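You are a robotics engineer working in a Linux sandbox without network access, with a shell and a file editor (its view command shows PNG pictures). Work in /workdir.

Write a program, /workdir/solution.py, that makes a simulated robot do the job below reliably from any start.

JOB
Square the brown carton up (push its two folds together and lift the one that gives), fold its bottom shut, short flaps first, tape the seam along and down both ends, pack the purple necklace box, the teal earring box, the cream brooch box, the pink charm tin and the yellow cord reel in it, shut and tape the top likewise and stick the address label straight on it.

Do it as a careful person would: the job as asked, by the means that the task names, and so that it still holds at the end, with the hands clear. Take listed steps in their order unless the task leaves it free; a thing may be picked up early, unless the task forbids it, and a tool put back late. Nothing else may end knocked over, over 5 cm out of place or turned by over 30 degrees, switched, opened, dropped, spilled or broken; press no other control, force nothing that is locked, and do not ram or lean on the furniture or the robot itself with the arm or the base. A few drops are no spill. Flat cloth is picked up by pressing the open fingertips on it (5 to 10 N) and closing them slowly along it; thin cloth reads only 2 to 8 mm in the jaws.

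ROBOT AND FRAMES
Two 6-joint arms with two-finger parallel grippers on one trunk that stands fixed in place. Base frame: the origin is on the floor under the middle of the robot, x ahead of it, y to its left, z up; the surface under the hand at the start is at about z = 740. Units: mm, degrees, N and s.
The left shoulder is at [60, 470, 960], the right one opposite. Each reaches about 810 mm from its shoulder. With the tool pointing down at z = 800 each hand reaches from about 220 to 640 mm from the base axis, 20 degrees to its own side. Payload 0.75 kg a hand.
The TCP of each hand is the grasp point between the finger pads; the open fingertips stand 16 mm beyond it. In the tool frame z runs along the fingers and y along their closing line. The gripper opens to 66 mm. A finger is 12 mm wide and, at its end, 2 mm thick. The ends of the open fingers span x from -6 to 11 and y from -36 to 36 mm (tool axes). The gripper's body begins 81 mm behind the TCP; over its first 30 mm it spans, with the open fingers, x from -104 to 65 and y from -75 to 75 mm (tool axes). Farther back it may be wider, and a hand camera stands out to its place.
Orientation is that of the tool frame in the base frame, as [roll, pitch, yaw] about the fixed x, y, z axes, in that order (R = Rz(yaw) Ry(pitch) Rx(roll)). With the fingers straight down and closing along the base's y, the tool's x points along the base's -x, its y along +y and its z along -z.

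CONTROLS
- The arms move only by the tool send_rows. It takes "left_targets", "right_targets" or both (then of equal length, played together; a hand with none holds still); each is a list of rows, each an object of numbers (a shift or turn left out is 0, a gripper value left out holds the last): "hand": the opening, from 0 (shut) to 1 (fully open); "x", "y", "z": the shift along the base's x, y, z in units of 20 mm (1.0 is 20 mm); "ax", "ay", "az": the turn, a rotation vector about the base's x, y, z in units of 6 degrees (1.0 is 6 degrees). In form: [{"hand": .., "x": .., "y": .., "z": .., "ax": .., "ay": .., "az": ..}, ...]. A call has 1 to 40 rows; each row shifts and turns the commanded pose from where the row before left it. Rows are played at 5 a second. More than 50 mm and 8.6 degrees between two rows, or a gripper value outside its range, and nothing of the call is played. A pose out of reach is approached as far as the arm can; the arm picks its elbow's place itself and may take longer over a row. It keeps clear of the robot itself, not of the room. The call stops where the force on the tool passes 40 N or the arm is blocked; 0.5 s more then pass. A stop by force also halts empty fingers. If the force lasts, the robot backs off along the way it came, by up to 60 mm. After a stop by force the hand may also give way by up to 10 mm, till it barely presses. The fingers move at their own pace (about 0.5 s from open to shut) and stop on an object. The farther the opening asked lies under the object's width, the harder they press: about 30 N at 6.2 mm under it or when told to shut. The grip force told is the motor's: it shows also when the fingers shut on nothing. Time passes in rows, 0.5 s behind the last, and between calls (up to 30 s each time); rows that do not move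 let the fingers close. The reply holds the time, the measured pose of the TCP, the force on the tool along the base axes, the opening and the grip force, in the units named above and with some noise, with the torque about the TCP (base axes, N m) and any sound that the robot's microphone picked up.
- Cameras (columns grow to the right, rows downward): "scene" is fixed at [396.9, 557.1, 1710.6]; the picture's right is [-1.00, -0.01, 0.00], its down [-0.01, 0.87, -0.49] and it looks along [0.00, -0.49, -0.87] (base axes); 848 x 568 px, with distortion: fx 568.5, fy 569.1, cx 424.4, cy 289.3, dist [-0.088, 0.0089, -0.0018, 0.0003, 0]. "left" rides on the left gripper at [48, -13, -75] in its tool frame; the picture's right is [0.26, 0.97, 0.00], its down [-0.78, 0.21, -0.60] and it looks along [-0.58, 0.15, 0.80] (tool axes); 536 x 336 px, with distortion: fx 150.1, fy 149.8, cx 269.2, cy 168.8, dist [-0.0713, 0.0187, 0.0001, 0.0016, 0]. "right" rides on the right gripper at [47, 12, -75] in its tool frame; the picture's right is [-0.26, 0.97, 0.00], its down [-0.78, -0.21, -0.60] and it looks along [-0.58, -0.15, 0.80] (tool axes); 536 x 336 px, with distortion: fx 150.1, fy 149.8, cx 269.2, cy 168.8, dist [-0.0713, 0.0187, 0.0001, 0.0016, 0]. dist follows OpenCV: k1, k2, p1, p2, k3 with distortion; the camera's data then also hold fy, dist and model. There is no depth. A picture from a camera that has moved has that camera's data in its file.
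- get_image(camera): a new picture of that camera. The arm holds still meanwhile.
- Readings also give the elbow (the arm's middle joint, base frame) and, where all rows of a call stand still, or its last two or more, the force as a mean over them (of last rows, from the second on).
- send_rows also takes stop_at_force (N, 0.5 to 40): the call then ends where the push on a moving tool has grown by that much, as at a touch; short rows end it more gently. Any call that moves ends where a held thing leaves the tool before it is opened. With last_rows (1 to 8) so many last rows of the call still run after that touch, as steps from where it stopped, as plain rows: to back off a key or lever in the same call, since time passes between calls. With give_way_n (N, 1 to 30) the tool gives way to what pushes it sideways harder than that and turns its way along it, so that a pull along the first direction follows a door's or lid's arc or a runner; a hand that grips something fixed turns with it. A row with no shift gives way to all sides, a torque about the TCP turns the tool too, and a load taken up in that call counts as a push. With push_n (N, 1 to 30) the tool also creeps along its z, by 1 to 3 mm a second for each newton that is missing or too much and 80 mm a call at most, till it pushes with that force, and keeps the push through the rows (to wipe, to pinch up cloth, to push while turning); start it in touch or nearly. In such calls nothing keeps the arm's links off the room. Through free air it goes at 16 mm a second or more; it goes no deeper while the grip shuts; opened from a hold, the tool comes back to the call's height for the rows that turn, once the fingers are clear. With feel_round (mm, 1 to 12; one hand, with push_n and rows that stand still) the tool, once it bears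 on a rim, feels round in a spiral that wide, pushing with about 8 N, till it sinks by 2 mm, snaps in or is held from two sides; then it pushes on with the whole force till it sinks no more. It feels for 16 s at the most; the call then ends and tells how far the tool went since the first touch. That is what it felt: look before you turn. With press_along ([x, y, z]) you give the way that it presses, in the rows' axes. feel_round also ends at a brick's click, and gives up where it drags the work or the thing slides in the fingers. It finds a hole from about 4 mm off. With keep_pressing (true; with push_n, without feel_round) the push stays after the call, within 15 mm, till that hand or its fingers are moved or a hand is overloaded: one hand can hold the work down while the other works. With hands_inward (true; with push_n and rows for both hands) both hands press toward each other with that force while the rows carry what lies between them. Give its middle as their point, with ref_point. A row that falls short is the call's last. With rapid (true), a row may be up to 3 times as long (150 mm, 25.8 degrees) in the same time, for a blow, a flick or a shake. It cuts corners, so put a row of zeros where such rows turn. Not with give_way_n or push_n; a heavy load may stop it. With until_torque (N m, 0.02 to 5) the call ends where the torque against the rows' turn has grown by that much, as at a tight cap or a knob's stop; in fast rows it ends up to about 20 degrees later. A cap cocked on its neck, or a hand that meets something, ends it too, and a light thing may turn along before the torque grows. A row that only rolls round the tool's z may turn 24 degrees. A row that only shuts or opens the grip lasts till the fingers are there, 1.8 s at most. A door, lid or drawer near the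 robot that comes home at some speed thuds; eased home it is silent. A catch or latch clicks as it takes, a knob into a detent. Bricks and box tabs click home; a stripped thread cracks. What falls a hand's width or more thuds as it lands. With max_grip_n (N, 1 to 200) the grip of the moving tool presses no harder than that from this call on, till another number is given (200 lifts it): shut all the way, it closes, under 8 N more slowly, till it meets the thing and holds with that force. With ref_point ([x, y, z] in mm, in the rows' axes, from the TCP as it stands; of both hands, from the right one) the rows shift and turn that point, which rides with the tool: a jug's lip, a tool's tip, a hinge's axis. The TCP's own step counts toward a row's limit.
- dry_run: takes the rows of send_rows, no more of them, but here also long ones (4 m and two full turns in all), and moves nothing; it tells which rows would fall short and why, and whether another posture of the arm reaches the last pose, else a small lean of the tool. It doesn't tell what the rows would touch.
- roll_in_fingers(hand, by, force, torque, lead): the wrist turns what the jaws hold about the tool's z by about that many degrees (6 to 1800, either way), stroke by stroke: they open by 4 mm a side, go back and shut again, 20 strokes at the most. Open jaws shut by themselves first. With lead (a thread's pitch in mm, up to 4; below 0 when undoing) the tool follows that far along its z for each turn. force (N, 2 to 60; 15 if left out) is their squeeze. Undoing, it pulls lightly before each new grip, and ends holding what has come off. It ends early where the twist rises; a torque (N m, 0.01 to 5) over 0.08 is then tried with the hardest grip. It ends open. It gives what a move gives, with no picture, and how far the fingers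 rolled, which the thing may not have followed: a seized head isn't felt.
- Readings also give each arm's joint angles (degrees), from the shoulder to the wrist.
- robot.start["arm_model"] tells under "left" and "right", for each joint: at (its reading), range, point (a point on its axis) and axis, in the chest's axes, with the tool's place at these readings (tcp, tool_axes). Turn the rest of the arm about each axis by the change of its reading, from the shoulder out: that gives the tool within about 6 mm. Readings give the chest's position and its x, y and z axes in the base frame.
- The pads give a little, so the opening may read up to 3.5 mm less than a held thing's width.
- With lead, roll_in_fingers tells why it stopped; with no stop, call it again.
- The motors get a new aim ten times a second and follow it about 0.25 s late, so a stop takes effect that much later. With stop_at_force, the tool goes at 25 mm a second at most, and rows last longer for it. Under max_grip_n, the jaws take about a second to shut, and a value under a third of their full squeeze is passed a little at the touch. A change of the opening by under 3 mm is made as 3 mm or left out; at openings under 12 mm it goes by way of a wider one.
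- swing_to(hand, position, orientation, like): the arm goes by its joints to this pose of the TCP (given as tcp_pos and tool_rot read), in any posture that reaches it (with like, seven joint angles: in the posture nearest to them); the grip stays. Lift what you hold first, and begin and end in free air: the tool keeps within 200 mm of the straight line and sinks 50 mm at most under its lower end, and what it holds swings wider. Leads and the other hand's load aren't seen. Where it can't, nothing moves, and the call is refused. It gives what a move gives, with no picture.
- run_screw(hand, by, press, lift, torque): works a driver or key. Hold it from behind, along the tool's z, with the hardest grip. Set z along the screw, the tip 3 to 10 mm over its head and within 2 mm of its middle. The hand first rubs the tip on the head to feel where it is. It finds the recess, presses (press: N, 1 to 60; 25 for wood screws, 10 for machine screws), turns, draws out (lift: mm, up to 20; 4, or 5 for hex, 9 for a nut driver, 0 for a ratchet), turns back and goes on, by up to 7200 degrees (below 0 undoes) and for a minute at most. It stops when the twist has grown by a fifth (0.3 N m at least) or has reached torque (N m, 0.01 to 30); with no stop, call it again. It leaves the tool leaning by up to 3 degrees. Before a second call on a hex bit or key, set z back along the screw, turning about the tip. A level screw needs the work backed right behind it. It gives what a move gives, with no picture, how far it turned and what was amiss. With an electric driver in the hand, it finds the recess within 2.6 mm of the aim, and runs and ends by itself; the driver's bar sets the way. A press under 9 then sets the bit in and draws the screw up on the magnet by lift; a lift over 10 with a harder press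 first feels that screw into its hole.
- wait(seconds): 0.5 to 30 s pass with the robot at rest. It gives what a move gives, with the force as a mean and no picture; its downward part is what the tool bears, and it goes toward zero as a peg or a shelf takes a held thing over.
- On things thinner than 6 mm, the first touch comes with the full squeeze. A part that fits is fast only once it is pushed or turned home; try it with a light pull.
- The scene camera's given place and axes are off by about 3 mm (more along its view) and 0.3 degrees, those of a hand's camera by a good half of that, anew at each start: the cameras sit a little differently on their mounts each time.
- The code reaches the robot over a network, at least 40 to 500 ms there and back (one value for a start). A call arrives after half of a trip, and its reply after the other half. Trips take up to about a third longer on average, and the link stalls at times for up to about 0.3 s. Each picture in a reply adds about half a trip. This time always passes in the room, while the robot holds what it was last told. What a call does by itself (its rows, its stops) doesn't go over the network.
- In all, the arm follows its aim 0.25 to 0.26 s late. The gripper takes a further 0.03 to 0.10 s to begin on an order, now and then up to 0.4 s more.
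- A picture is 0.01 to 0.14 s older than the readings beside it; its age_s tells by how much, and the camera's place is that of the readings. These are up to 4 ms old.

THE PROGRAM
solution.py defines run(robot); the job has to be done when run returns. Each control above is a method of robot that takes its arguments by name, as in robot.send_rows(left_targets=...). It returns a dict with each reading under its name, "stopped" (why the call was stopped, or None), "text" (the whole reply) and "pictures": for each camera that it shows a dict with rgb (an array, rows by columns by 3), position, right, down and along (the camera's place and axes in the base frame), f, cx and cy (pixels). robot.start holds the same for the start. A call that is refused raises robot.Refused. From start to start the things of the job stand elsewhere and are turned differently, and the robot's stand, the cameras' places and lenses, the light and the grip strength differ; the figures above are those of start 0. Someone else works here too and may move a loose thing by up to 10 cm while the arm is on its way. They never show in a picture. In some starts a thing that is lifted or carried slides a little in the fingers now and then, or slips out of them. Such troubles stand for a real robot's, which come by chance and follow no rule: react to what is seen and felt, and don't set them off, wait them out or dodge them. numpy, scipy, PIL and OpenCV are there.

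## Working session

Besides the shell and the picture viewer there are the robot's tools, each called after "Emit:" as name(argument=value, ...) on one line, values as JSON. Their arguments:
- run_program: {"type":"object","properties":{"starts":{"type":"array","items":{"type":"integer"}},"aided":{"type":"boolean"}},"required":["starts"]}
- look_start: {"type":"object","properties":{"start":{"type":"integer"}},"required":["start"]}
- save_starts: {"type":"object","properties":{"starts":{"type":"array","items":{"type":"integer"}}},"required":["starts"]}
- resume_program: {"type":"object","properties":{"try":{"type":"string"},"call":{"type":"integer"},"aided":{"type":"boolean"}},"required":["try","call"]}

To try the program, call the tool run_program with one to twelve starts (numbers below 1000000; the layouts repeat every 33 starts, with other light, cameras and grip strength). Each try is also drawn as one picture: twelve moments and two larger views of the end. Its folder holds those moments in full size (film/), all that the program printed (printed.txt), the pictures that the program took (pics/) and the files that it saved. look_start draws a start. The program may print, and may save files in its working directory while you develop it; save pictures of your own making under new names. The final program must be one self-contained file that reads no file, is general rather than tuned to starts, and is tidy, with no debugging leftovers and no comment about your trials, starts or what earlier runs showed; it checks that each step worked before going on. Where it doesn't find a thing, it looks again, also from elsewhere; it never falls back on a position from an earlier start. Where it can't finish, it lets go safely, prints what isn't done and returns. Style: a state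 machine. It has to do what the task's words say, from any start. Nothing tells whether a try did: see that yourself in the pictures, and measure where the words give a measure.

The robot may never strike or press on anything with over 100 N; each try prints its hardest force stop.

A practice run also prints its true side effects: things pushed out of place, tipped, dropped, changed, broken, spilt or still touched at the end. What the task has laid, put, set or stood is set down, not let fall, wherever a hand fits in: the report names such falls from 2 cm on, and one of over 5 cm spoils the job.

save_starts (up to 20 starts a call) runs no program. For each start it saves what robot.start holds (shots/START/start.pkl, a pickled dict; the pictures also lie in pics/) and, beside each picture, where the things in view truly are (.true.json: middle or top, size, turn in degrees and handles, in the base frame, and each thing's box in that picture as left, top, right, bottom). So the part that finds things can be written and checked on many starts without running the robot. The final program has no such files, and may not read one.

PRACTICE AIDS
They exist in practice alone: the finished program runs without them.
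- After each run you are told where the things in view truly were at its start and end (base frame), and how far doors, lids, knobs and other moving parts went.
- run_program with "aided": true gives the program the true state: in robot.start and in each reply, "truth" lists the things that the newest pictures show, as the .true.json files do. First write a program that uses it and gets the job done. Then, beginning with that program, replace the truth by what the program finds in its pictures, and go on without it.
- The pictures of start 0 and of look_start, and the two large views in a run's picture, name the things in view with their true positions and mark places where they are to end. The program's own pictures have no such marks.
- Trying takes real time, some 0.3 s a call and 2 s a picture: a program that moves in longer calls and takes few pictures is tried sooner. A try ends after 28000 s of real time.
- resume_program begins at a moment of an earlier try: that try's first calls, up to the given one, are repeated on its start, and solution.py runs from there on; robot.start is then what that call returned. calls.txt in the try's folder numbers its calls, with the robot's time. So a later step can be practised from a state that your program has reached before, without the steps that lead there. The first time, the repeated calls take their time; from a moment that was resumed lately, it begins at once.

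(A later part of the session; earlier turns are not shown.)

```bash
cd /workdir; sed -n 1,420p src/job.py
```

```text
from eyes import *

# ---------------------------------------------------------------- the job

PARK = {side: watching(side, (370, 0, 830), 380) for side in SIDE}
GAZES = (((330, 260, 1000), 50, -60, -120), ((240, 260, 1000), 30, 0, 60), ((300, 380, 1040), 38, 0, 0), ((420, 400, 950), 0, 0, 180),
         ((500, 280, 920), 45, -60, -120), ((300, 90, 1040), 32, 0, 0), ((510, 110, 910), 30, -90, 60), ((250, -30, 910), 50, 0, 0),
         ((250, 110, 910), 30, 90, 60), ((300, 60, 1000), 10, 0, 150))
WORK, SEAM = vec(368, -40), -33.0
PACKING = vec(360, 20)
FLOOR = TABLE + 8
SLOTS = dict(zip(GOODS, ((28, 0, 0), (-29, 32, 0), (-29, -32, 0), (0, 28, 32), (0, -28, 30))))       # along, across, up
SLACK = 20.0                     # how much wider than the folds the fingertips come down
OPENING = ((15, 14, 23), (25, 9, 23), (35, 5, 24), (45, 2, 26), (60, 0, 30), (80, 0, 35), (100, 0, 40))   # corner, squeeze, lean
LANDING = ((112, None, 42, 42), (124, None, 45, 45), (136, None, 48, 48), (124, 36, 48, 48), (114, 28, 45, 46),
           (106, 20, 41, 44), (100, 12, 37, 42), (96, 6, 35, 42), (92, 2.5, 35, 42))                   # corner, roll, leans
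GUN_GRIP = place((-4, 0, 16), (-38, -17, -26), aim(leaning(-X, 40), x=X))
RIM = LENGTH / 2 + CARD + ROLLER_RADIUS          # from the carton's middle to the roller's on an end wall
FAR_SLANT, NEAR_SLANT = 205.0, 124.0
UNKNOWN = [block((235, 700), (-700, 540), (TABLE, 835)), block((0, 400), (-330, 250), (-100, 0), pose((665, 0, TABLE), rot(Y, -50)))]
MOST_TRIES = 5
DABS = (47, 28, 9, -9, -28, -47)
TAPE_TRIES = ((0, 0), (0, 4), (14, 2), (-14, 2))         # how far off the seam, and how much harder


class Job:
    """The state machine. Each state does one step and names the next; check looks at the carton and finds what it needs."""

    def __init__(self, hands, eyes):
        self.hands, self.eyes, self.room, self.arm = hands, eyes, hands.room, hands.arm
        self.things = self.room.things
        self.state, self.tries = "survey", collections.Counter()
        self.guesses = []                # how else the carton may lie, if the last step went wrong
        self.taped, self.doubted, self.packed = [], [], []
        self.homes = {}                  # where things were taken from
        self.aside = 0.0                 # how far off the seam the gun is led
        self.stowing = self.pinched = self.label_place = None
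        self.labelled = False

    def step(self):
        stage = self.state, len(self.taped), len(self.packed)
        self.tries[stage] += 1
        most = MOST_TRIES * (6 if self.state in ("check", "recover", "make_room") else 1)
        try:
            self.state = "give_up" if self.tries[stage] > most else getattr(self, self.state)()
        except (Trouble, np.linalg.LinAlgError) as trouble:
            print(f"{self.state}: {trouble}")
            self.state = {"give_up": "finish", "finish": None, "survey": "survey"}.get(self.state, "recover")

    def check(self):
        """Looks at the carton and names the step that it needs next."""
        views = self.watch()
        carton = self.carton
        if not carton.stands():
            return "stand_upright" if self.taped else "stand_up" if carton.corner > 55 else "make_room"
        end = upper(carton)
        if end in self.taped and end not in self.doubted and self.label_place is None and not self.eyes.tape_on(views, carton):
            self.taped.remove(end)
            self.doubted.append(end)
        if end in self.taped:
            if end == BOTTOM:
                return "flip"
            if self.label_place is not None:
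                self.label_place = self.eyes.label_on(views, self.label_place)
            return "fetch_label" if self.label_place is None else "finish" if self.labelled else "smooth_label"
        short, long = (sorted(carton.flaps[end, wall] for wall in pair) for pair in (SHORT, LONG))
        off, askew = gap(seam_frame(carton), pose((*WORK, seam_frame(carton)[2, 3]), rot(Z, SEAM)))
        if end == TOP and len(self.packed) < len(GOODS):
            return "spread" if long[1] > -45 else "take_goods"
        if long[1] < 25:
            return "fold_short" if short[0] < 84 else "turn" if end == BOTTOM and (off > 25 or askew > 8) else "fold_long"
        return "fold_long" if long[0] < 25 else "line_up" if off > 15 or askew > 3 else "fetch_gun"

    def recover(self):
        """Stops pressing, lets go of the carton, draws both hands back and goes on with what they still hold."""
        hands = self.hands
        for side, arm in self.arm.items():
            if arm.load and arm.jaws < 12:
                arm.load, arm.weight = None, 0.0
            if not arm.load and arm.squeeze > 5 and not (side == "right" and self.pinched):
                hands.grip(**{side: min(arm.jaws + 25, OPEN)}, max_grip_n=200)
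        hands.move(push={side: 0 * Z for side in SIDE}, least=3)
        for side, arm in self.arm.items():
            for _ in range(2):
                ways = [shifted(arm.goal, way * 35) for way in (unit(Z - arm.goal[:3, 2] + 1e-6), Z, -arm.goal[:3, 2], Y * SIDE[side])]
                way, room = best(ways, lambda T: self.rate({side: [T]}), 5)
                if room > -100:
                    hands.move(**{side: way}, step=8)
        self.see()
        if self.arm["left"].load:
            return "stow_goods" if self.stowing else "shift_goods"
        return "return_gun" if self.arm["right"].load else "lay_label" if self.pinched else "check"

    def give_up(self):
        """Puts back what the hands hold."""
        if self.arm["right"].load:
            self.return_gun()
        if self.arm["left"].load:
            self.set_down(self.homes[self.arm["left"].load.name])
        return "finish"

    def finish(self):
        """Says what is not done, and leaves the hands open and clear."""
        undone = ["taping the bottom"] * (BOTTOM not in self.taped) + [f"packing the {name}" for name in GOODS if name not in self.packed]
        undone += ["taping the top"] * (TOP not in self.taped) + ["sticking the label on"] * (not self.labelled)
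        print("Not done: " + ", ".join(undone) + "." if undone else "The carton is packed, taped and labelled.")
        self.hands.travel(**PARK, jaws={side: OPEN for side in SIDE if not self.arm[side].load})
        return None

    @property
    def carton(self):
        return self.things["carton"]

    def expect(self, T=None, corner=None, **flaps):
        """Notes what has become of the carton."""
        self.guesses += [self.carton] * (T is not None)
        self.things["carton"] = carton = self.carton.copy(T, corner)
        carton.flaps.update({(upper(carton), wall): angle for wall, angle in flaps.items()})

    def goals(self, *sides):
        return {side: self.arm[side].goal for side in sides or SIDE}

    def rate(self, ways, but=(), opening=None):
        return self.room.rate(ways, but, opening)

    def see(self):
        """Looks at the carton from where the hands are. Gives the pictures if they show it."""
        views = self.eyes.look("scene", *SIDE)
        carton = self.eyes.carton(views, [self.carton] + self.guesses, upper(self.carton) not in self.taped)
        if carton:
            self.things["carton"] = carton
        return carton and views

    def watch(self):
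        """Both hands stand back and look at the carton, from elsewhere if they don't see it."""
        middle = self.carton.T[:3, 3] * [1, 1, 0] + Z * min(self.carton.T[2, 3] + 30, 860)
        for target in (middle, vec(400, -20, 840), vec(460, -20, 800)):
            poses = {side: watching(side, target) for side in SIDE}
            if self.rate(together([poses])) > 0:
                self.hands.travel(**poses, jaws={side: 0 for side in SIDE})
                if views := self.see():
                    self.guesses = []
                    return views
        if not self.taped and self.eyes.find("carton", self.eyes.look("scene", *SIDE)):
            raise Trouble("the carton lies flat in another place")
        raise Trouble("the carton is not to be seen")

    def approach(self, poses, opening):
        self.hands.travel(**poses, jaws={side: opening for side in poses})
        self.still_standing()

    def still_standing(self):
        """Makes sure, just before the hands close in, that the carton is where it was seen."""
        carton = self.eyes.carton(self.eyes.look("scene", *SIDE), [self.carton], False) or self.carton
        off, askew = gap(carton.T, self.carton.T)
        if off > 12 or askew > 5:
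            self.things["carton"] = carton
            raise Trouble("the carton has been moved")
        return carton

    def sight(self, side, name, hover):
        """Looks at a thing from close by, again if it is not where it was, and with both hands from afar if it is gone."""
        thing = self.things[name]
        for _ in range(3):
            before = thing.T
            self.hands.travel(**{side: hover(thing)}, jaws={side: OPEN})
            if self.eyes.thing(name, "scene", side):
                if np.linalg.norm(before[:3, 3] - thing.T[:3, 3]) < 20:
                    return thing
                continue
            self.hands.travel(**{side: gaze(side, *GAZES[0]), other(side): PARK[other(side)]}, jaws={side: 0})
            self.eyes.thing(name, "scene", *SIDE)
        raise Trouble(f"the {name} is not to be found")

    def still_there(self, side, thing):
        """Makes sure, just before a hand closes in, that a thing lies where it was seen."""
        before = thing.T
        if self.eyes.thing(thing.name, "scene", side) and np.linalg.norm(before[:3, 3] - thing.T[:3, 3]) > 7:
            raise Trouble(f"the {thing.name} has been moved")
        thing.T = before

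    def seize(self, width, *sides, **options):
        """Shuts the jaws, and makes sure that they hold something of a width."""
        self.hands.grip(**{side: 0 for side in sides}, **options)
        self.note("jaws", [self.arm[side].jaws for side in sides])
        if not all(max(width - 6, 1) < self.arm[side].jaws < width + 4 for side in sides):
            raise Trouble("the jaws have missed")

    def overlook(self, side, thing):
        """A pose from which a hand sees a thing from close by."""
        p = thing.T[:3, 3]
        ways = [(rot(Z, turn) @ level(shoulder(side) - p), lean) for lean in (10, 25, 40) for turn in (0, 90 * SIDE[side], -90 * SIDE[side])]
        poses = [place(Z * 150, p, aim(leaning(way, lean), x=-way * sign)) for way, lean in ways for sign in (1, -1)]
        return best(poses, lambda T: self.rate({side: [T]}, (), OPEN), 15)[0]

    def survey(self):
        """Both hands look at the table from many poses, to learn where they truly are and where the things lie."""
        views, again = [], self.tries["survey", 0, 0] - 1
        self.things.clear()
        self.things["unknown"] = Thing("unknown", np.eye(4), UNKNOWN)
        for k in range(len(GAZES)):
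            poses = {side: shifted(gaze(side, *GAZES[k - late]), Z * 12 * again) for side, late in zip(SIDE, (0, len(GAZES) // 2))}
            self.hands.travel(**poses, jaws={side: 0 for side in SIDE})
            views += self.eyes.look(*SIDE, *["scene"] * (k in (2, 7)))
        del self.things["unknown"]
        if missing := self.eyes.survey(views):
            raise Trouble("not found: " + ", ".join(missing))
        return "check"

    # ------------------------------------------------------------ squaring up

    def room_at_folds(self, carton):
        """How much room the hands have to get under the folds of the lying carton."""
        poses = hooks(carton, (23, 23), SLACK, {side: p[2] - 2 for side, p in folds(carton).items()})
        return self.rate(together([lifted(poses, 60), poses]), ("table", "carton"), OPEN)

    def make_room(self):
        """Slides the flat carton to where both folds can be got at, unless they can be where it lies."""
        carton, room = self.carton, self.room_at_folds(self.carton)
        if room >= 3 or carton.corner > 12 or self.tries["make_room", 0, 0] > 3 + self.tries["square", 0, 0]:
            return "square"
        middle, yaw = carton.T[:3, 3], heading(carton.T[:3, 0])
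        places = [shifted(turn_about(middle, Z, turn - yaw) @ carton.T, vec(x, y, middle[2]) - middle)
                  for x in range(380, 520, 20) for y in range(-110, 50, 10) for turn in range(60, 121, 10)]
        places.sort(key=lambda T: np.dot(gap(carton.T, T), (1, 3)))

        def rate(T):
            moved = carton.copy(T)
            space = self.room.space(moved.boxes(), ("carton",))
            return space - 100 if space < 8 else self.room_at_folds(moved)

        goal, most = best(places, rate, 9)
        self.note("room", room, most, goal[:2, 3], heading(goal[:3, 0]))
        if most < room + 3:
            return "square"
        self.slide(goal, middle * [1, 1, 0] + Z * (TABLE + 10), level(carton.T[:3, 0]) * 110, 40)
        return "check"

    def slide(self, goal, middle, apart, above):
        """Both hands press on the carton, to either side of its middle, and slide it over the table."""
        hands = self.hands
        moves = [blend(self.carton.T, goal, s) @ inv(self.carton.T) for s in np.linspace(0, 1, 6)]

        def ways(choice):
            out = {}
            for side, (lean, roll) in zip(SIDE, choice):
                way = apart * SIDE[side]
                T = fingertips(middle + way, aim(leaning(way, lean), x=-way) @ rot(Z, roll))
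                out[side] = [shifted(T, Z * above)] + [M @ T for M in moves]
            return out

        stances = [(lean, roll) for lean in (7, 15, 23) for roll in (0, 90, -90)]
        left, right = ([stance for stance in stances if self.rate({side: ways((stance, stance))[side]}, ("carton", "table"), 20) > 6] or stances[-3:]
                       for side in SIDE)
        choice, room = best([(a, b) for a in left for b in right], lambda choice: self.rate(ways(choice), ("carton", "table"), 20), 8)
        self.note(choice, room)
        poses = ways(choice)
        self.approach(ends(poses, 0), 20)
        self.expect(goal)
        hands.move(**ends(poses, 1), step=8, rest=0)
        hands.move(push={side: -Z * 14 for side in SIDE}, least=3)
        hands.move(**{side: way[2:] for side, way in poses.items()}, step=8, turn=3)
        hands.move(**lifted(self.goals(), above), push={side: 0 * Z for side in SIDE}, step=12)

    def square(self):
        """Pushes the two folds together, lifts them as they give, bends the tube past square and lays it down."""
        hands, flat = self.hands, self.carton
        along = level(flat.T[:3, 0])
        inward = {side: -along * SIDE[side] for side in SIDE}

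        def edges():
            return {side: apply(self.arm[side].at, EDGE) for side in SIDE}

        def squeeze(force, down=0):
            return {side: inward[side] * force - Z * down * (side == "left") for side in SIDE}

        def hooked(tube):
            apart, wanted = (np.linalg.norm(both["left"] - both["right"]) for both in (edges(), folds(tube)))
            if apart < wanted - 18:
                raise Trouble("a hand has slipped off its fold")

        ajar = flat.corner > 8
        rise = {"left": 0.0, "right": WIDTH * sind(flat.corner) * ajar}
        start = hooks(flat, (23, 23), SLACK, {side: TABLE + rise[side] for side in SIDE})
        self.approach(lifted(start, 50), OPEN)
        hands.free(**lifted(start, 18), step=12)
        hands.touch(-Z, 20, **lifted({"left": start["left"]} if ajar else start, 8))
        table = {side: edges()["left" if ajar else side][2] for side in SIDE}
        if max(table.values()) > TABLE + 9:
            raise Trouble("a hand has come down on something")
        heights = {"left": table["left"] - 1, "right": table["right"] + max(3.5, rise["right"] - 3)}
        hands.move(right=hooks(flat, (23, 23), SLACK, heights)["right"], step=4)
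        for _ in range(4):
            off = {side: 0.6 * (heights[side] - p[2]) for side, p in edges().items()}
            hands.move(**{side: shifted(T, inward[side] * SLACK / 8 + Z * off[side]) for side, T in self.goals().items()}, step=3, rest=2)
            self.note(edges())
        hands.move(push=squeeze(5 if ajar else 12, 3), least=4)
        self.note(edges())
        toward = -level(flat.T[:3, 2])
        for force in () if ajar else (16, 20, 24):
            hands.move(left=shifted(self.arm["left"].goal, toward * 3), right=shifted(self.arm["right"].goal, toward * 3 + Z * 5),
                       push=squeeze(force, 3), least=4)
        self.note("pinched", table, edges())
        hooked(flat)
        self.guesses += [lying(apply(flat.T, (-LENGTH / 2 + WIDTH * cosd(flat.corner) / 2, 0, 0)), along, corner, 0) for corner in (2, 20, 40)]
        floor = np.mean(list(table.values())) - 1.5
        middle = sum(edges().values()) / 2

        def raised(corner, lift=0.0):
            tube = lying(Z * (floor + lift), along, corner, even_roll(corner))
            return tube.copy(shifted(tube.T, (middle - tube.T[:3, 3]) * [1, 1, 0]))

        for corner, force, lean in [step for step in OPENING if step[0] > flat.corner]:
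            hands.move(**hooks(raised(corner), (lean, lean), -5), push=squeeze(force), step=6, turn=3, rest=0)
            self.note(corner, np.linalg.norm(edges()["left"] - edges()["right"]) - np.linalg.norm(folds(raised(corner))["left"] - folds(raised(corner))["right"]))
            hooked(raised(corner))

        def landing(crease):
            tubes = [lying(vec(*crease, floor + 4 * (corner > 120)), Y, corner, roll or even_roll(corner)) for corner, roll, *_ in LANDING]
            return tubes, [hooks(tube, step[2:], -5) for tube, step in zip(tubes, LANDING)]

        def rate(crease):
            tubes, poses = landing(crease)
            away = {side: shifted(T, Y * SIDE[side] * 20) for side, T in poses[-1].items()}
            return min(self.room.space(tubes[-1].boxes(), ("carton",)) - 10, self.rate(together(poses[2::3] + [away]), ("table", "carton"), OPEN))

        crease, _ = best([(x, y) for y in range(-140, -250, -15) for x in (470, 490, 450)], rate, 10)
        tubes, poses = landing(crease)
        here, there = raised(100, 8), lying(vec(*crease, floor + 8), Y, 100, even_roll(100))
        carry = [hooks(here.copy(blend(here.T, there.T, s)), (40, 40), -5) for s in np.linspace(0, 1, 6)]
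        self.guesses += [lying(vec(*crease, TABLE + CARD), Y, corner, 0) for corner in (20, 45, 65, 120)]
        self.things["carton"] = lying(vec(*crease, TABLE + CARD), Y, 85, 0)
        hands.move(**together(carry + poses[:3]), step=6, turn=3, rest=15)
        hands.move(**together(poses[3:]), step=6, turn=3)
        hands.move(left=shifted(self.arm["left"].goal, Y * 20), step=4)
        hands.move(left=shifted(self.arm["left"].goal, Z * 80), right=shifted(self.arm["right"].goal, -Y * 45), step=6)
        return "check"

    def upend(self, end, among, goals, staggers):
        """Takes the lying carton by two flaps at the end that faces the robot, and stands it with that end up."""
        hands, carton = self.hands, self.carton
        walls = {side: carton.facing(Y * SIDE[side], among) for side in SIDE}
        up = max((sign * axis for axis in np.eye(3)[:2] for sign in (1, -1)), key=lambda axis: carton.T[2, :3] @ axis)

        def grips(carton, pitch, stagger, depth=18):
            way = carton.T[:3, :3] @ up
            flaps = {side: carton.flap(end, wall, 0) for side, wall in walls.items()}
            return {side: pose(apply(F, Z * (FLAP - depth)) + way * stagger * SIDE[side], aim(-F[:3, 2] * cosd(pitch) - way * sind(pitch), x=-way))
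                    for side, F in flaps.items()}

        def plan(goal, pitch, stagger):
            path = tumble(carton.copy(corner=90), goal)
            grip, R = grips(carton, pitch, stagger), aim(-Z, x=-goal[:3, :3] @ up)
            leave = [{side: pose(T[:3, 3], R) for side, T in grips(path[-1], 0, stagger, depth).items()} for depth in (10, -30)]
            return [{side: backed(T, 45) for side, T in grip.items()}, grip], [grips(step, pitch, stagger) for step in path], leave

        def rate(choice):
            space = self.room.space(carton.copy(choice[0]).boxes(), ("carton",))
            return space - 100 if space < 10 else self.rate(together(sum(plan(*choice), [])), ("carton",), 40)

        choice, room = best([(goal, pitch, stagger) for goal in goals for pitch in (30, 36, 22) for stagger in staggers], rate, 10)
        self.note(choice[0][:3, 3], choice[1:], room)
        (near, grip), way, leave = plan(*choice)
        self.approach(near, 40)
        hands.free(**grip, step=10)
        self.seize(CARD, *SIDE)
        self.expect(choice[0], 90)
        hands.move(**together(way[:-1]), step=12, turn=4, rest=0)
        hands.move(**way[-1], step=4)
        hands.grip(left=30, right=30)
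        hands.move(**together(leave), step=10, turn=5)
        return "check"

    def stand_up(self):
        return self.upend(BOTTOM, SHORT, [standing((350, -15), 90, BOTTOM)], [0])

    # ------------------------------------------------------------ folding

    def fold(self, choices, singly, jointly, force, but):
        """Bends two facing flaps in: one by one, with the other hand bracing the carton, and then both on together."""
        hands, carton = self.hands, self.carton
        end = upper(carton)

        def at(choice, angle, out=0.0, up=0.0):
            poses = {}
            for side, (wall, leans, aside, x) in choice.items():
                outward = carton.wall(wall)[:3, 1]
                R = aim(rot(outward, aside) @ leaning(outward, np.interp(angle, *leans)), x=x)
                radius = np.interp(angle, (0, 25, 45, 90, 165), (44, 46, 52, 48, 40))
                T = on_flap(carton, wall, angle, radius, R) if angle >= 0 else shifted(on_flap(carton, wall, angle, FLAP, R), -Z * (FLAP - radius))
                poses[side] = shifted(T, outward * out + Z * up)
            return poses

        def bend(sides, start, stop, force, **options):
            poses = together([at(choice, angle) for angle in np.linspace(start, stop, 2 + round(abs(stop - start)) // 12)])
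            hands.move(**{side: poses[side] for side in sides}, **options,
                       push={side: -carton.flap(end, choice[side][0], stop)[:3, 1] * force for side in sides})

        def rate(choice):
            poses = [at(choice, first, 28, 55), at(choice, first, 20)] + [at(choice, angle) for angle in np.linspace(first, jointly or singly, 6)]
            return min(self.rate(together(poses), but, 0), self.rate(together([at(choice, 0, 12, -50)]), but, 0))

        first = min(0, *(carton.flaps[end, wall] for wall, *_ in choices[0].values()))
        choice, room = best(choices, rate, 5 if jointly else 8)
        self.note([c[2] for c in choice.values()], room)
        self.approach(at(choice, first, 28, 55), 0)
        hands.free(**at(choice, first, 20), step=12)
        if first < -10:
            bend(SIDE, first, -10, 1, step=8, rest=0)
        for side in SIDE:
            brace = other(side)
            hands.move(**{side: at(choice, 0, 12)[side], brace: at(choice, 0, 12, -50)[brace]}, step=12, rest=0)
            hands.move(**{side: at(choice, 0)[side], brace: at(choice, 0, 1, -50)[brace]}, step=6, rest=0)
            bend([side], 0, 35, force / 2, step=6, rest=0)
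            bend([side], 35, singly, force, step=8, rest=5 if jointly else 15)
            bend([side], singly, 20, 0, step=14, rest=0)
            hands.move(**{side: at(choice, 0, 12)[side], brace: at(choice, 0, 12, -50)[brace]}, step=12, rest=0)
        if jointly:
            hands.move(**at(choice, 0, 12), step=12, rest=0)
            bend(SIDE, 20, 90, force / 2, step=8, rest=0)
```

```bash
cd /workdir; sed -n 420,870p src/job.py
```

```text
            bend(SIDE, 20, 90, force / 2, step=8, rest=0)
            bend(SIDE, 90, jointly, force, step=8, rest=30)
            bend(SIDE, jointly, 50, 0, step=12, rest=0)
        hands.move(**at(choice, 0, 20, 50))

    def fold_short(self):
        """Bends both short flaps far in, so that they come to rest shut."""
        carton = self.carton
        walls = {side: carton.facing(vec(-0.5, 1, 0) * SIDE[side], SHORT) for side in SIDE}
        crease = np.cross(Z, carton.wall(walls["left"])[:3, 1])
        crease *= np.sign(crease @ -X)
        leans = (90, 140, 175), (15, 0, -6)
        self.fold([{"left": (walls["left"], leans, left, crease * a), "right": (walls["right"], leans, right, crease * b)}
                   for right in (4, -4, 15, -15, 25, -25) for left in (4, -4) for a in (1, -1) for b in (1, -1)],
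                  88, 165, 3, SHORT + GOODS)
        self.expect(**{wall: 90.0 for wall in SHORT})
        return "check"

    def turn(self):
        """Turns the standing carton by its near long flap till the seam points away from the robot."""
        hands, carton = self.hands, self.carton
        wall = carton.facing(-X, LONG)
        F = carton.flap(BOTTOM, wall)
        goal = turn_about(carton.T[:3, 3], Z, wrap(SEAM - 90 - heading(carton.wall(wall)[:3, 1]))) @ carton.T
        goal[:2, 3] = WORK

        def way(lean):
            grip = pose(apply(F, Z * (FLAP - 15)), aim(leaning(np.cross(Z, F[:3, 1]), lean), x=-np.cross(Z, F[:3, 1])))
            poses = [blend(shifted(carton.T, Z), shifted(goal, Z), s) @ inv(carton.T) @ grip for s in np.linspace(0, 1, 10)]
            return [shifted(grip, Z * 50), grip] + poses + [shifted(poses[-1], Z * 45)]

        lean, _ = best((0, -10, -20, 10), lambda lean: self.rate({"right": way(lean)}, ("carton",), 40), 10)
        poses = way(lean)
        self.approach({"right": poses[0]}, 40)
        hands.free(right=poses[1], step=10)
        self.seize(CARD, "right")
        self.guesses += [carton.copy(blend(carton.T, goal, s)) for s in (0.33, 0.67)]
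        self.expect(goal)
        hands.move(right=poses[2:-1], step=10, turn=4)
        hands.grip(right=40)
        hands.move(right=poses[-1])
        return "check"

    def fold_long(self):
        """Folds both long flaps down on the short ones; they spring half open again."""
        carton = self.carton
        walls = {side: carton.facing(Y * SIDE[side], LONG) for side in SIDE}
        toward = -seam_frame(carton)[:3, 0]
        leans = (0, 90), (20, 35)
        self.fold([{"left": (walls["left"], leans, left, toward), "right": (walls["right"], leans, right, toward)}
                   for left in (0, -10, -18, 10) for right in (0, 12, -12)],
                  96, None, 4.5 if upper(carton) == BOTTOM else 6, ("carton",) + GOODS)
        self.expect(**{wall: 45.0 for wall in LONG})
        return "check"

    def line_up(self):
        """Slides the shut carton to where the gun can reach both its ends."""
        carton, seam = self.carton, seam_frame(self.carton)
        goal = pose((*WORK, seam[2, 3]), rot(Z, SEAM))
        self.slide(goal @ inv(seam) @ carton.T, seam[:3, 3], seam[:3, 1] * 52, 60)
        return "check"

    # ------------------------------------------------------------ taping

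    def fetch_gun(self):
        """The right hand takes the tape gun by its handle, close to the roll."""
        hands, arm = self.hands, self.arm["right"]
        gun = self.sight("right", "gun", lambda gun: shifted(gun.T @ GUN_GRIP, Z * 130))
        grip = gun.T @ GUN_GRIP
        hands.travel(right=shifted(grip, Z * 70), jaws={"right": OPEN})
        self.still_there("right", gun)
        hands.free(right=shifted(grip, Z * 12), step=12, within=4)
        hands.touch(-Z, 21, right=shifted(grip, Z * 6))
        hands.move(right=shifted(arm.at, Z * 1.5), step=4)
        self.seize(24, "right")
        self.homes.setdefault("gun", gun.T)
        arm.load, arm.hold = gun, inv(arm.at) @ gun.T
        hands.move(right=shifted(arm.goal, Z * 40), step=8, rest=0)
        arm.weight = 4.0
        hands.move(right=shifted(arm.goal, Z * 120), step=12)
        if not self.eyes.held("right"):
            raise Trouble("the gun does not sit right in the hand")
        return "hold_flaps"

    def press(self, T, above):
        """The left hand comes down on the carton and stays there, pressing."""
        self.hands.travel(left=shifted(T, Z * above), jaws={"left": OPEN})
        self.hands.move(left=T, step=8, rest=0)
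        self.hands.move(push={"left": -Z * 20}, least=3)

    def let_up(self):
        self.hands.move(left=shifted(self.arm["left"].goal, Z * 25), push={"left": 0 * Z}, step=10)

    def hold_flaps(self):
        """The left hand presses both long flaps shut."""
        poses = [seam_frame(self.carton) @ fingertips((-60, 0, 0), aim(leaning(-X, lean), x=X)) for lean in (25, 30, 35)]
        self.press(best(poses, lambda T: self.rate({"left": [shifted(T, Z * 85), T]}, ("carton",), OPEN), 4)[0], 85)
        self.expect(**{wall: 90.0 for wall in LONG})
        self.things["carton"] = self.still_standing()
        self.aside = 0.0
        return "tape_far_end"

    def roll(self, *way, along=0.0, down=0.0, step=4, **options):
        """Takes the gun's roller through places by the seam, pressing so; tells how often tape was heard to come off."""
        hands, seam = self.hands, seam_frame(self.carton) @ pose(Y * self.aside)
        before = hands.heard["rip"]
        hands.move(right=[gun_pose(seam, *place) @ inv(self.arm["right"].hold) for place in way] or None,
                   push={"right": seam[:3, 0] * along - Z * down}, step=step, turn=3, **options)
        self.note("roll", way[-1:], along, down, "rips", hands.heard["rip"] - before, "F", np.linalg.norm(self.arm["right"].force))
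        return hands.heard["rip"] - before

    def tape_far_end(self):
        """Sticks the tape's end on the far wall and brings it up over the edge."""
        self.hands.travel(right=gun_pose(seam_frame(self.carton), RIM + 30, 40, 190) @ inv(self.arm["right"].hold), step=25)
        self.eyes.held("right")
        for self.aside, more in TAPE_TRIES:
            force = 17 + more
            self.roll((RIM + 25, 0, FAR_SLANT), (RIM + 25, -38, FAR_SLANT), step=12, rest=0)
            heard = self.roll((RIM, -38, FAR_SLANT), along=-force, least=6)
            if heard + self.roll((RIM, -10, FAR_SLANT), along=-force, step=3):
                break
        else:
            raise Trouble("the tape does not stick to the far wall")
        self.roll((RIM, 2, FAR_SLANT), along=-force)
        self.roll((RIM - 10, 10, FAR_SLANT), least=4)
        self.eyes.held("right")
        self.roll((RIM + 2, 10, 192), (RIM - 6, 19, 188), (LENGTH / 2, 20, 183), (LENGTH / 2 - 6, 16, 175), rest=0)
        return "tape_seam"

    def lay(self, start, end):
        """Rolls along a stretch of the seam, again if need be, till the tape is heard to stick all the way."""
        slant = lambda along: np.interp(along, (-100, 100), (150, 172))
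        wanted, heard, middle = round((start - end) / 20) - 1, 0, self.aside
        for aside in (0, 12, -12):
            self.aside = middle + aside
            self.roll((start, 16, slant(start)), step=12, rest=0)
            heard += self.roll((start, ROLLER_RADIUS, slant(start)), down=10, least=2)
            heard += self.roll((end, ROLLER_RADIUS, slant(end)), down=10, step=3.4)
            if heard >= wanted:
                return
            self.roll((end, 20, slant(end)))
        raise Trouble("the tape does not stick along the seam")

    def tape_seam(self):
        """Tapes the far half of the seam, moves the holding hand aside and tapes the near half."""
        self.lay(LENGTH / 2 - 6, 22)
        self.let_up()
        self.press(seam_frame(self.carton) @ fingertips((0, 56, 0), aim(leaning(Y, 35), x=-Y)), 25)
        self.eyes.held("right")
        self.lay(22, 10 - LENGTH / 2)
        return "tape_near_end"

    def tape_near_end(self):
        """Rolls the tape down the near wall and draws the gun away till the tape parts."""
        self.roll((10 - LENGTH / 2, 15, 138), least=2)
        self.eyes.held("right")
        self.roll((6 - RIM, 16, 132), (-RIM - 4, 8, NEAR_SLANT), rest=0)
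        middle = self.aside
        for aside, more in TAPE_TRIES:
            self.aside, force = middle + aside, 13 + more
            self.roll((-RIM - 5, -6, NEAR_SLANT), rest=0)
            heard = self.roll((-RIM, -6, NEAR_SLANT), along=force, least=5)
            if heard + self.roll((-RIM, -46, NEAR_SLANT), along=force, step=3):
                break
            self.roll((-RIM - 8, -46, NEAR_SLANT))
        else:
            raise Trouble("the tape does not stick to the near wall")
        self.roll((-RIM - 25, -25, 132), step=6, rest=0)
        self.roll((-RIM - 30, 20, 142), (-RIM - 10, 60, 155), step=12)
        self.let_up()
        self.taped.append(upper(self.carton))
        return "return_gun"

    def return_gun(self):
        """Lays the gun down where it was taken from."""
        hands, arm = self.hands, self.arm["right"]
        home = self.homes["gun"]
        hands.travel(left=PARK["left"], right=shifted(home @ GUN_GRIP, Z * 80), step=25)
        self.eyes.held("right")
        down = home @ GUN_GRIP
        hands.free(right=shifted(down, Z * 30), step=12, within=4)
        arm.weight = 2.0
        hands.touch(-Z, 24, right=shifted(down, Z * 9))
        hands.move(right=shifted(arm.at, Z * 1.5), step=4)
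        arm.load.T, arm.load, arm.weight = home, None, 0.0
        hands.grip(right=OPEN)
        hands.move(right=shifted(arm.goal, Z * 130))
        if self.eyes.thing("gun", "scene", "right") and np.dot(gap(self.things["gun"].T, home), (1, 2)) < 40:
            del self.homes["gun"]
        return "check"

    # ------------------------------------------------------------ packing

    def flip(self):
        """Clasps the carton between both hands, turns it straight and lays it on its far end, with its open top toward the robot."""
        hands, carton = self.hands, self.carton
        askew = heading(seam_frame(carton)[:3, 0])
        turning = [carton.copy(turn_about(carton.T[:3, 3], Z, -askew * s) @ carton.T) for s in np.linspace(0, 1, 5)]
        grips = [clasp(step, tilt) for step, tilt in zip(turning, (30, 24, 16, 8, 4))]

        def path(place):
            return tumble(turning[-1], pose((*place, 0), rot(Y, 90) @ turning[-1].T[:3, :3]))

        def rate(place):
            poses = carried(grips[-1], turning[-1], path(place))
            return min(self.room.space(path(place)[-1].boxes(), ("carton",)), self.rate(together(poses + [withdrawn(poses[-1], 20)]), ("carton",), 40))

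        place, room = best([(x, y) for y in (0, -20, -40, 20) for x in (465, 445)], rate, 8)
        self.note(place, room, self.rate(together([withdrawn(grips[0], 25)] + grips), ("carton",), 40))
        poses = carried(grips[-1], turning[-1], path(place))
        self.approach(withdrawn(grips[0], 28), 40)
        hands.free(**withdrawn(grips[0], 9), step=10)
        hands.move(**grips[0], step=4, rest=0)
        hands.move(push=squeezing(grips[0], 7), least=3, rest=0)
        self.guesses += turning[2::2]
        self.expect(path(place)[-1].T)
        hands.move(**together(grips[1:]), push=squeezing(grips[-1], 13), step=10, turn=4)
        hands.move(**together(poses[:-1]), step=10, turn=4, rest=0)
        hands.move(**poses[-1], step=4)
        hands.move(**withdrawn(poses[-1], 20), push=squeezing(poses[-1], 0), step=4)
        return "check"

    def stand_upright(self):
        turn = 180 * (self.carton.T[2, 0] < 0)
        return self.upend(TOP, LONG, [standing(PACKING - (0, y), SEAM + turn, TOP) for y in range(0, 90, 15)], [55, -55])

    def spread(self):
        """Bends both long flaps far outward, so that they stay open wide enough for the hand."""
        hands, carton = self.hands, self.carton
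        walls = {side: carton.facing(Y * SIDE[side], LONG) for side in SIDE}
        outward = {side: carton.wall(wall)[:3, 1] for side, wall in walls.items()}

        def at(out, up, lean=25):
            return {side: fingertips(apply(carton.flap(TOP, wall, 0), (0, out, up)), aim(leaning(outward[side], lean), x=-seam_frame(carton)[:3, 0]))
                    for side, wall in walls.items()}

        def arc(start, end):
            return [at(55 * sind(a) - 3 * cosd(a), 55 * cosd(a) + 3 * sind(a), np.interp(a, (45, 100), (22, 10))) for a in np.linspace(start, end, 6)]

        self.approach(at(-26, 110), 0)
        hands.free(**at(-26, 60), step=12)
        hands.move(**together([at(0, 54), at(37, 41)]), step=6, push={side: way * 4 for side, way in outward.items()}, rest=0)
        hands.move(**together(arc(45, 118)), step=8, push={side: -Z * 4 for side in SIDE}, rest=35)
        hands.move(**together(arc(118, 55)), step=12, push={side: 0 * Z for side in SIDE}, rest=0)
        hands.move(**lifted(self.goals(), 70))
        self.expect(**{wall: -66.0 for wall in LONG})
        return "check"

    def pick(self, thing, grip):
        """The left hand takes one of the goods and lifts it."""
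        hands, arm = self.hands, self.arm["left"]
        hands.travel(left=shifted(grip, Z * 55), jaws={"left": OPEN})
        self.still_there("left", thing)
        hands.free(left=shifted(grip, Z * 22), step=12)
        hands.move(left=grip, step=6)
        if arm.at[2, 3] > grip[2, 3] + 6:
            raise Trouble(f"a finger has come down on the {thing.name}")
        self.seize(2 * thing.parts[0].half[np.abs(grip[:3, 1] @ thing.T[:3, :2]).argmax()], "left", max_grip_n=14, rest=6)
        self.homes[thing.name] = thing.T
        arm.opening, arm.load, arm.hold = arm.jaws, thing, inv(arm.at) @ thing.T
        hands.move(left=shifted(grip, Z * 55), step=12)

    def put(self, way, opening):
        """The left hand takes what it holds down along some poses, lets go and comes back."""
        hands, arm = self.hands, self.arm["left"]
        hands.move(left=way[0], step=12)
        hands.free(left=way[1], step=12)
        hands.move(left=way[2:], step=7)
        self.hands.show('down', 'l')
        if arm.jaws < arm.opening - 8:
            raise Trouble(f"the {arm.load.name} has slipped out")
        if arm.at[2, 3] > way[-1][2, 3] + 12:
            raise Trouble(f"the {arm.load.name} does not go down")
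        arm.load.T, arm.load = arm.at @ arm.hold, None
        hands.grip(left=opening, max_grip_n=200)
        hands.move(left=way[::-1], step=12)

    def set_down(self, T):
        down = shifted(T @ inv(self.arm["left"].hold), Z)
        self.hands.travel(left=shifted(down, Z * 55), step=35)
        self.put([shifted(down, Z * 55), shifted(down, Z * 22), down], OPEN)

    def way_in(self, name, tilt, sign):
        """The poses that take one of the goods to its place in the carton, clear of where the short flaps will swing."""
        seam, (along, across, up) = seam_frame(self.carton), SLOTS[name]
        tip = FLOOR + up + 2 * SHAPES[name][0].half[2] - 8 - seam[2, 3]
        R = aim(-Z, x=Y * sign) @ rot(Y, tilt)
        return [seam @ fingertips((along * share, across, max(tip, z)), R) for share, z in ((0.4, 55), (0.4, 15), (0.4, -15), (1, -40), (1, -99))]

    def take_goods(self):
        """Picks up the next of the goods, with a grip that leaves room to set it down in the carton."""
        name = GOODS[len(self.packed)]
        thing = self.sight("left", name, lambda thing: self.overlook("left", thing))
        half = thing.parts[0].half

        def grip(yaw, tilt):
            return thing.T @ fingertips(Z * (half[2] - 10), rot(Z, yaw) @ aim(-Z, x=X) @ rot(Y, tilt))

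        yaws = range(0, 360, 30) if thing.parts[0].drum else (0, 180)
        taking = {(yaw, tilt): self.room_to_take(thing, grip(yaw, tilt)) for yaw in yaws for tilt in (0, 10, -10)}
        if max(taking.values()) < 3:
            return self.bring_near(thing)
        putting = {(tilt, sign): self.rate({"left": self.way_in(name, tilt, sign)}, GOODS + ("bottom flap", "table"), 2 * half[1] + 8) + 3
                   for tilt in (0, 10, -10) for sign in (1, -1)}
        (yaw, tilt, sign), room = best([(yaw, tilt, sign) for tilt, sign in putting for yaw in yaws],
                                       lambda choice: min(taking[choice[:2]], putting[choice[1:]]), 8)
        self.note(name, yaw, tilt, sign, room)
        self.stowing = tilt, sign, inv(grip(yaw, tilt)) @ thing.T
        self.pick(thing, grip(yaw, tilt))
        return "stow_goods"

    def stow_goods(self):
        """Sets what the left hand holds down in the carton."""
        arm, (tilt, sign, meant) = self.arm["left"], self.stowing
        name = arm.load.name
        self.hands.travel(left=self.way_in(name, tilt, sign)[0], step=35)
        self.still_standing()
        self.eyes.held("left")
        slip = (meant - arm.hold)[:3, 3] * [1, 0, 1]
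        self.put([T @ pose(slip) for T in self.way_in(name, tilt, sign)], 2 * SHAPES[name][0].half[1] + 8)
        self.packed.append(name)
        return "check"

    def room_to_take(self, thing, grip):
        return self.rate({"left": [shifted(grip, Z * 55), grip]}, (thing.name, "board", "table"), OPEN)

    def bring_near(self, thing):
        """Takes one of the goods that lies too far off with the hand leaning back, and sets it down within reach."""
        box, middle = thing.parts[0], thing.T[:3, 3]
        back = level(shoulder("left") - middle)
        turns = range(0, 360, 30) if box.drum else range(0, 360, 90 if 2 * box.half[0] < 58 else 180)
        grips = []
        for lean, turn, along in itertools.product((15, 20, 25, 30, 35), turns, (0, 25, -25) if box.half[0] > 50 else (0,)):
            R = aim(leaning(back, lean), x=rot(Z, turn) @ thing.T[:3, 0])
            if abs(R[2, 1]) < sind(23):
                grips.append(fingertips(apply(thing.T, (along, 0, box.half[2] - 11 - 10 * abs(R[2, 1]))), R))
        grip, room = best(sorted(grips, key=lambda T: abs(T[2, 1])), lambda T: self.room_to_take(thing, T), 4)
        if room < -4:
            raise Trouble(f"the {thing.name} lies out of reach")

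        def spot(x, y):
            T = pose((x, y, 0), thing.T[:3, :3])
            ground = self.room.ground(box.moved(T))
            return ground and shifted(T, Z * (ground + box.half[2]))

        def rate(T):
            moved = T @ inv(thing.T)
            return min(self.room.space([box.moved(T)], (thing.name, "board")) - 15, self.room_to_take(thing, moved @ grip),
                       max(self.room_to_take(thing, T @ fingertips(Z * (box.half[2] - 10), aim(-Z, x=X * sign))) for sign in (1, -1)))

        spots = [T for x in range(320, 560, 30) for y in range(200, 480, 30) if (T := spot(x, y)) is not None]
        goal, space = best(sorted(spots, key=lambda T: gap(T, thing.T)[0]), rate, 15)
        self.note("bring near", thing.name, grip[2, :3], room, goal[:3, 3], space)
        self.stowing = None
        self.pick(thing, grip)
        self.homes[thing.name] = goal
        return "shift_goods"

    def shift_goods(self):
        self.set_down(self.homes[self.arm["left"].load.name])
        return "take_goods"

    # ------------------------------------------------------------ labelling

    def fetch_label(self):
        """Pinches the end of the label that stands out from the feeder, and peels it off."""
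        hands = self.hands
        label = self.sight("right", "label", lambda label: self.overlook("right", label))

        def way(choice):
            grip = label.T @ pinch(*choice)
            return [backed(grip, 45), grip, shifted(grip, label.T[:3, :3] @ vec(-8, 0, 20)), shifted(grip, Z * 90)]

        choices = [(pitch, slant, sign) for pitch in (45, 55, 62, 70) for slant in (-25, -35, -15, -45, 0, -55, 25, 45) for sign in (-1, 1)]
        choice, room = best(choices, lambda choice: self.rate({"right": way(choice)}, ("label",), 46), 6)
        self.note(choice, room)
        near, grip, *away = way(choice)
        hands.travel(right=near, jaws={"right": 46})
        self.still_there("right", label)
        hands.free(right=backed(grip, 25), step=10)
        hands.move(right=grip, step=6)
        hands.grip(right=0, rest=6)
        hands.move(right=away, step=6)
        if self.eyes.shows(self.eyes.look("right"), apply(label.T, [(x, y, 0) for x in range(-20, 51, 10) for y in range(-30, 31, 10)]), WHITE):
            raise Trouble("the label is still on the feeder")
        self.pinched, self.labelled = choice, False
        return "lay_label"

    def dabbing(self):
        """The left hand's pose over a point along the label."""
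        def on(along, up, choice):
            toward, lean, sign = choice
            return self.label_place @ fingertips((along, 0, up), aim(leaning(rot(Z, toward) @ X, lean), x=X * sign))

        choice, room = best([(toward, lean, sign) for toward in (0, 180) for lean in (22, 15) for sign in (1, -1)],
                            lambda choice: self.rate({"left": [on(25, 50, choice), on(52, 0, choice), on(-52, 0, choice)]}, ("carton", "label"), 36), 6)
        self.note(choice, room)
        return functools.partial(on, choice=choice)

    def lay_label(self):
        """Lets the label's hanging end touch the carton and lays the rest out from there; the left hand pins it while the right lets go."""
        hands, seam = self.hands, seam_frame(self.carton)
        _, slant, sign = self.pinched

        def way(place):
            return [place @ shifted(pinch(40, slant, sign), vec(99 - 99 * cosd(a), 0, 99 * sind(a) + 3)) for a in (70, 55, 45, 35, 25, 15, 5)]

        places = [seam @ pose(Y * 26 * side, rot(Z, turn)) for turn in (180, 0) for side in (1, -1)]
        place, room = best(places, lambda place: self.rate({"right": way(place)}, ("label",), 0), 4)
        self.note((inv(seam) @ place)[:2, 3], room)
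        poses = way(place)
        hands.travel(right=shifted(poses[0], Z * 35), step=25, but=("label",))
        self.still_standing()
        for T in poses:
            hands.free(right=T, step=6)
        self.label_place = place
        on = self.dabbing()
        hands.travel(left=on(25, 40), jaws={"left": 36}, but=("label",))
        hands.free(left=on(25, 12), step=10)
        hands.move(left=on(25, 0), step=4, rest=0)
        hands.move(push={"left": -Z * 10}, least=4)
        self.pinched = None
        hands.move(right=shifted(self.arm["right"].goal, Z * 5), jaws={"right": 16}, rest=4)
        hands.move(right=[shifted(self.arm["right"].goal, place[:3, :3] @ d) for d in (vec(-20, 0, 0), vec(-45, 0, 8), vec(-60, 0, 50))], step=4)
        hands.move(left=shifted(self.arm["left"].goal, Z * 50), push={"left": 0 * Z}, step=10)
        return "check"

    def smooth_label(self):
        """The left hand dabs the label down from end to end; wiping would drag the carton."""
        hands, on = self.hands, self.dabbing()
        self.approach({"left": on(DABS[0], 40)}, 36)
        for along in DABS:
            hands.move(left=[on(along, 12), on(along, 0)], step=10, rest=0)
            hands.move(push={"left": -Z * 12}, least=3)
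            hands.move(left=on(along, 12), push={"left": 0 * Z}, step=6, rest=0)
        hands.move(left=on(DABS[-1], 50), step=10)
        self.labelled = True
        return "check"


def run(robot):
    hands = Mover(robot)
    job = Job(hands, Eyes(hands))
    while job.state:
        job.step()
```

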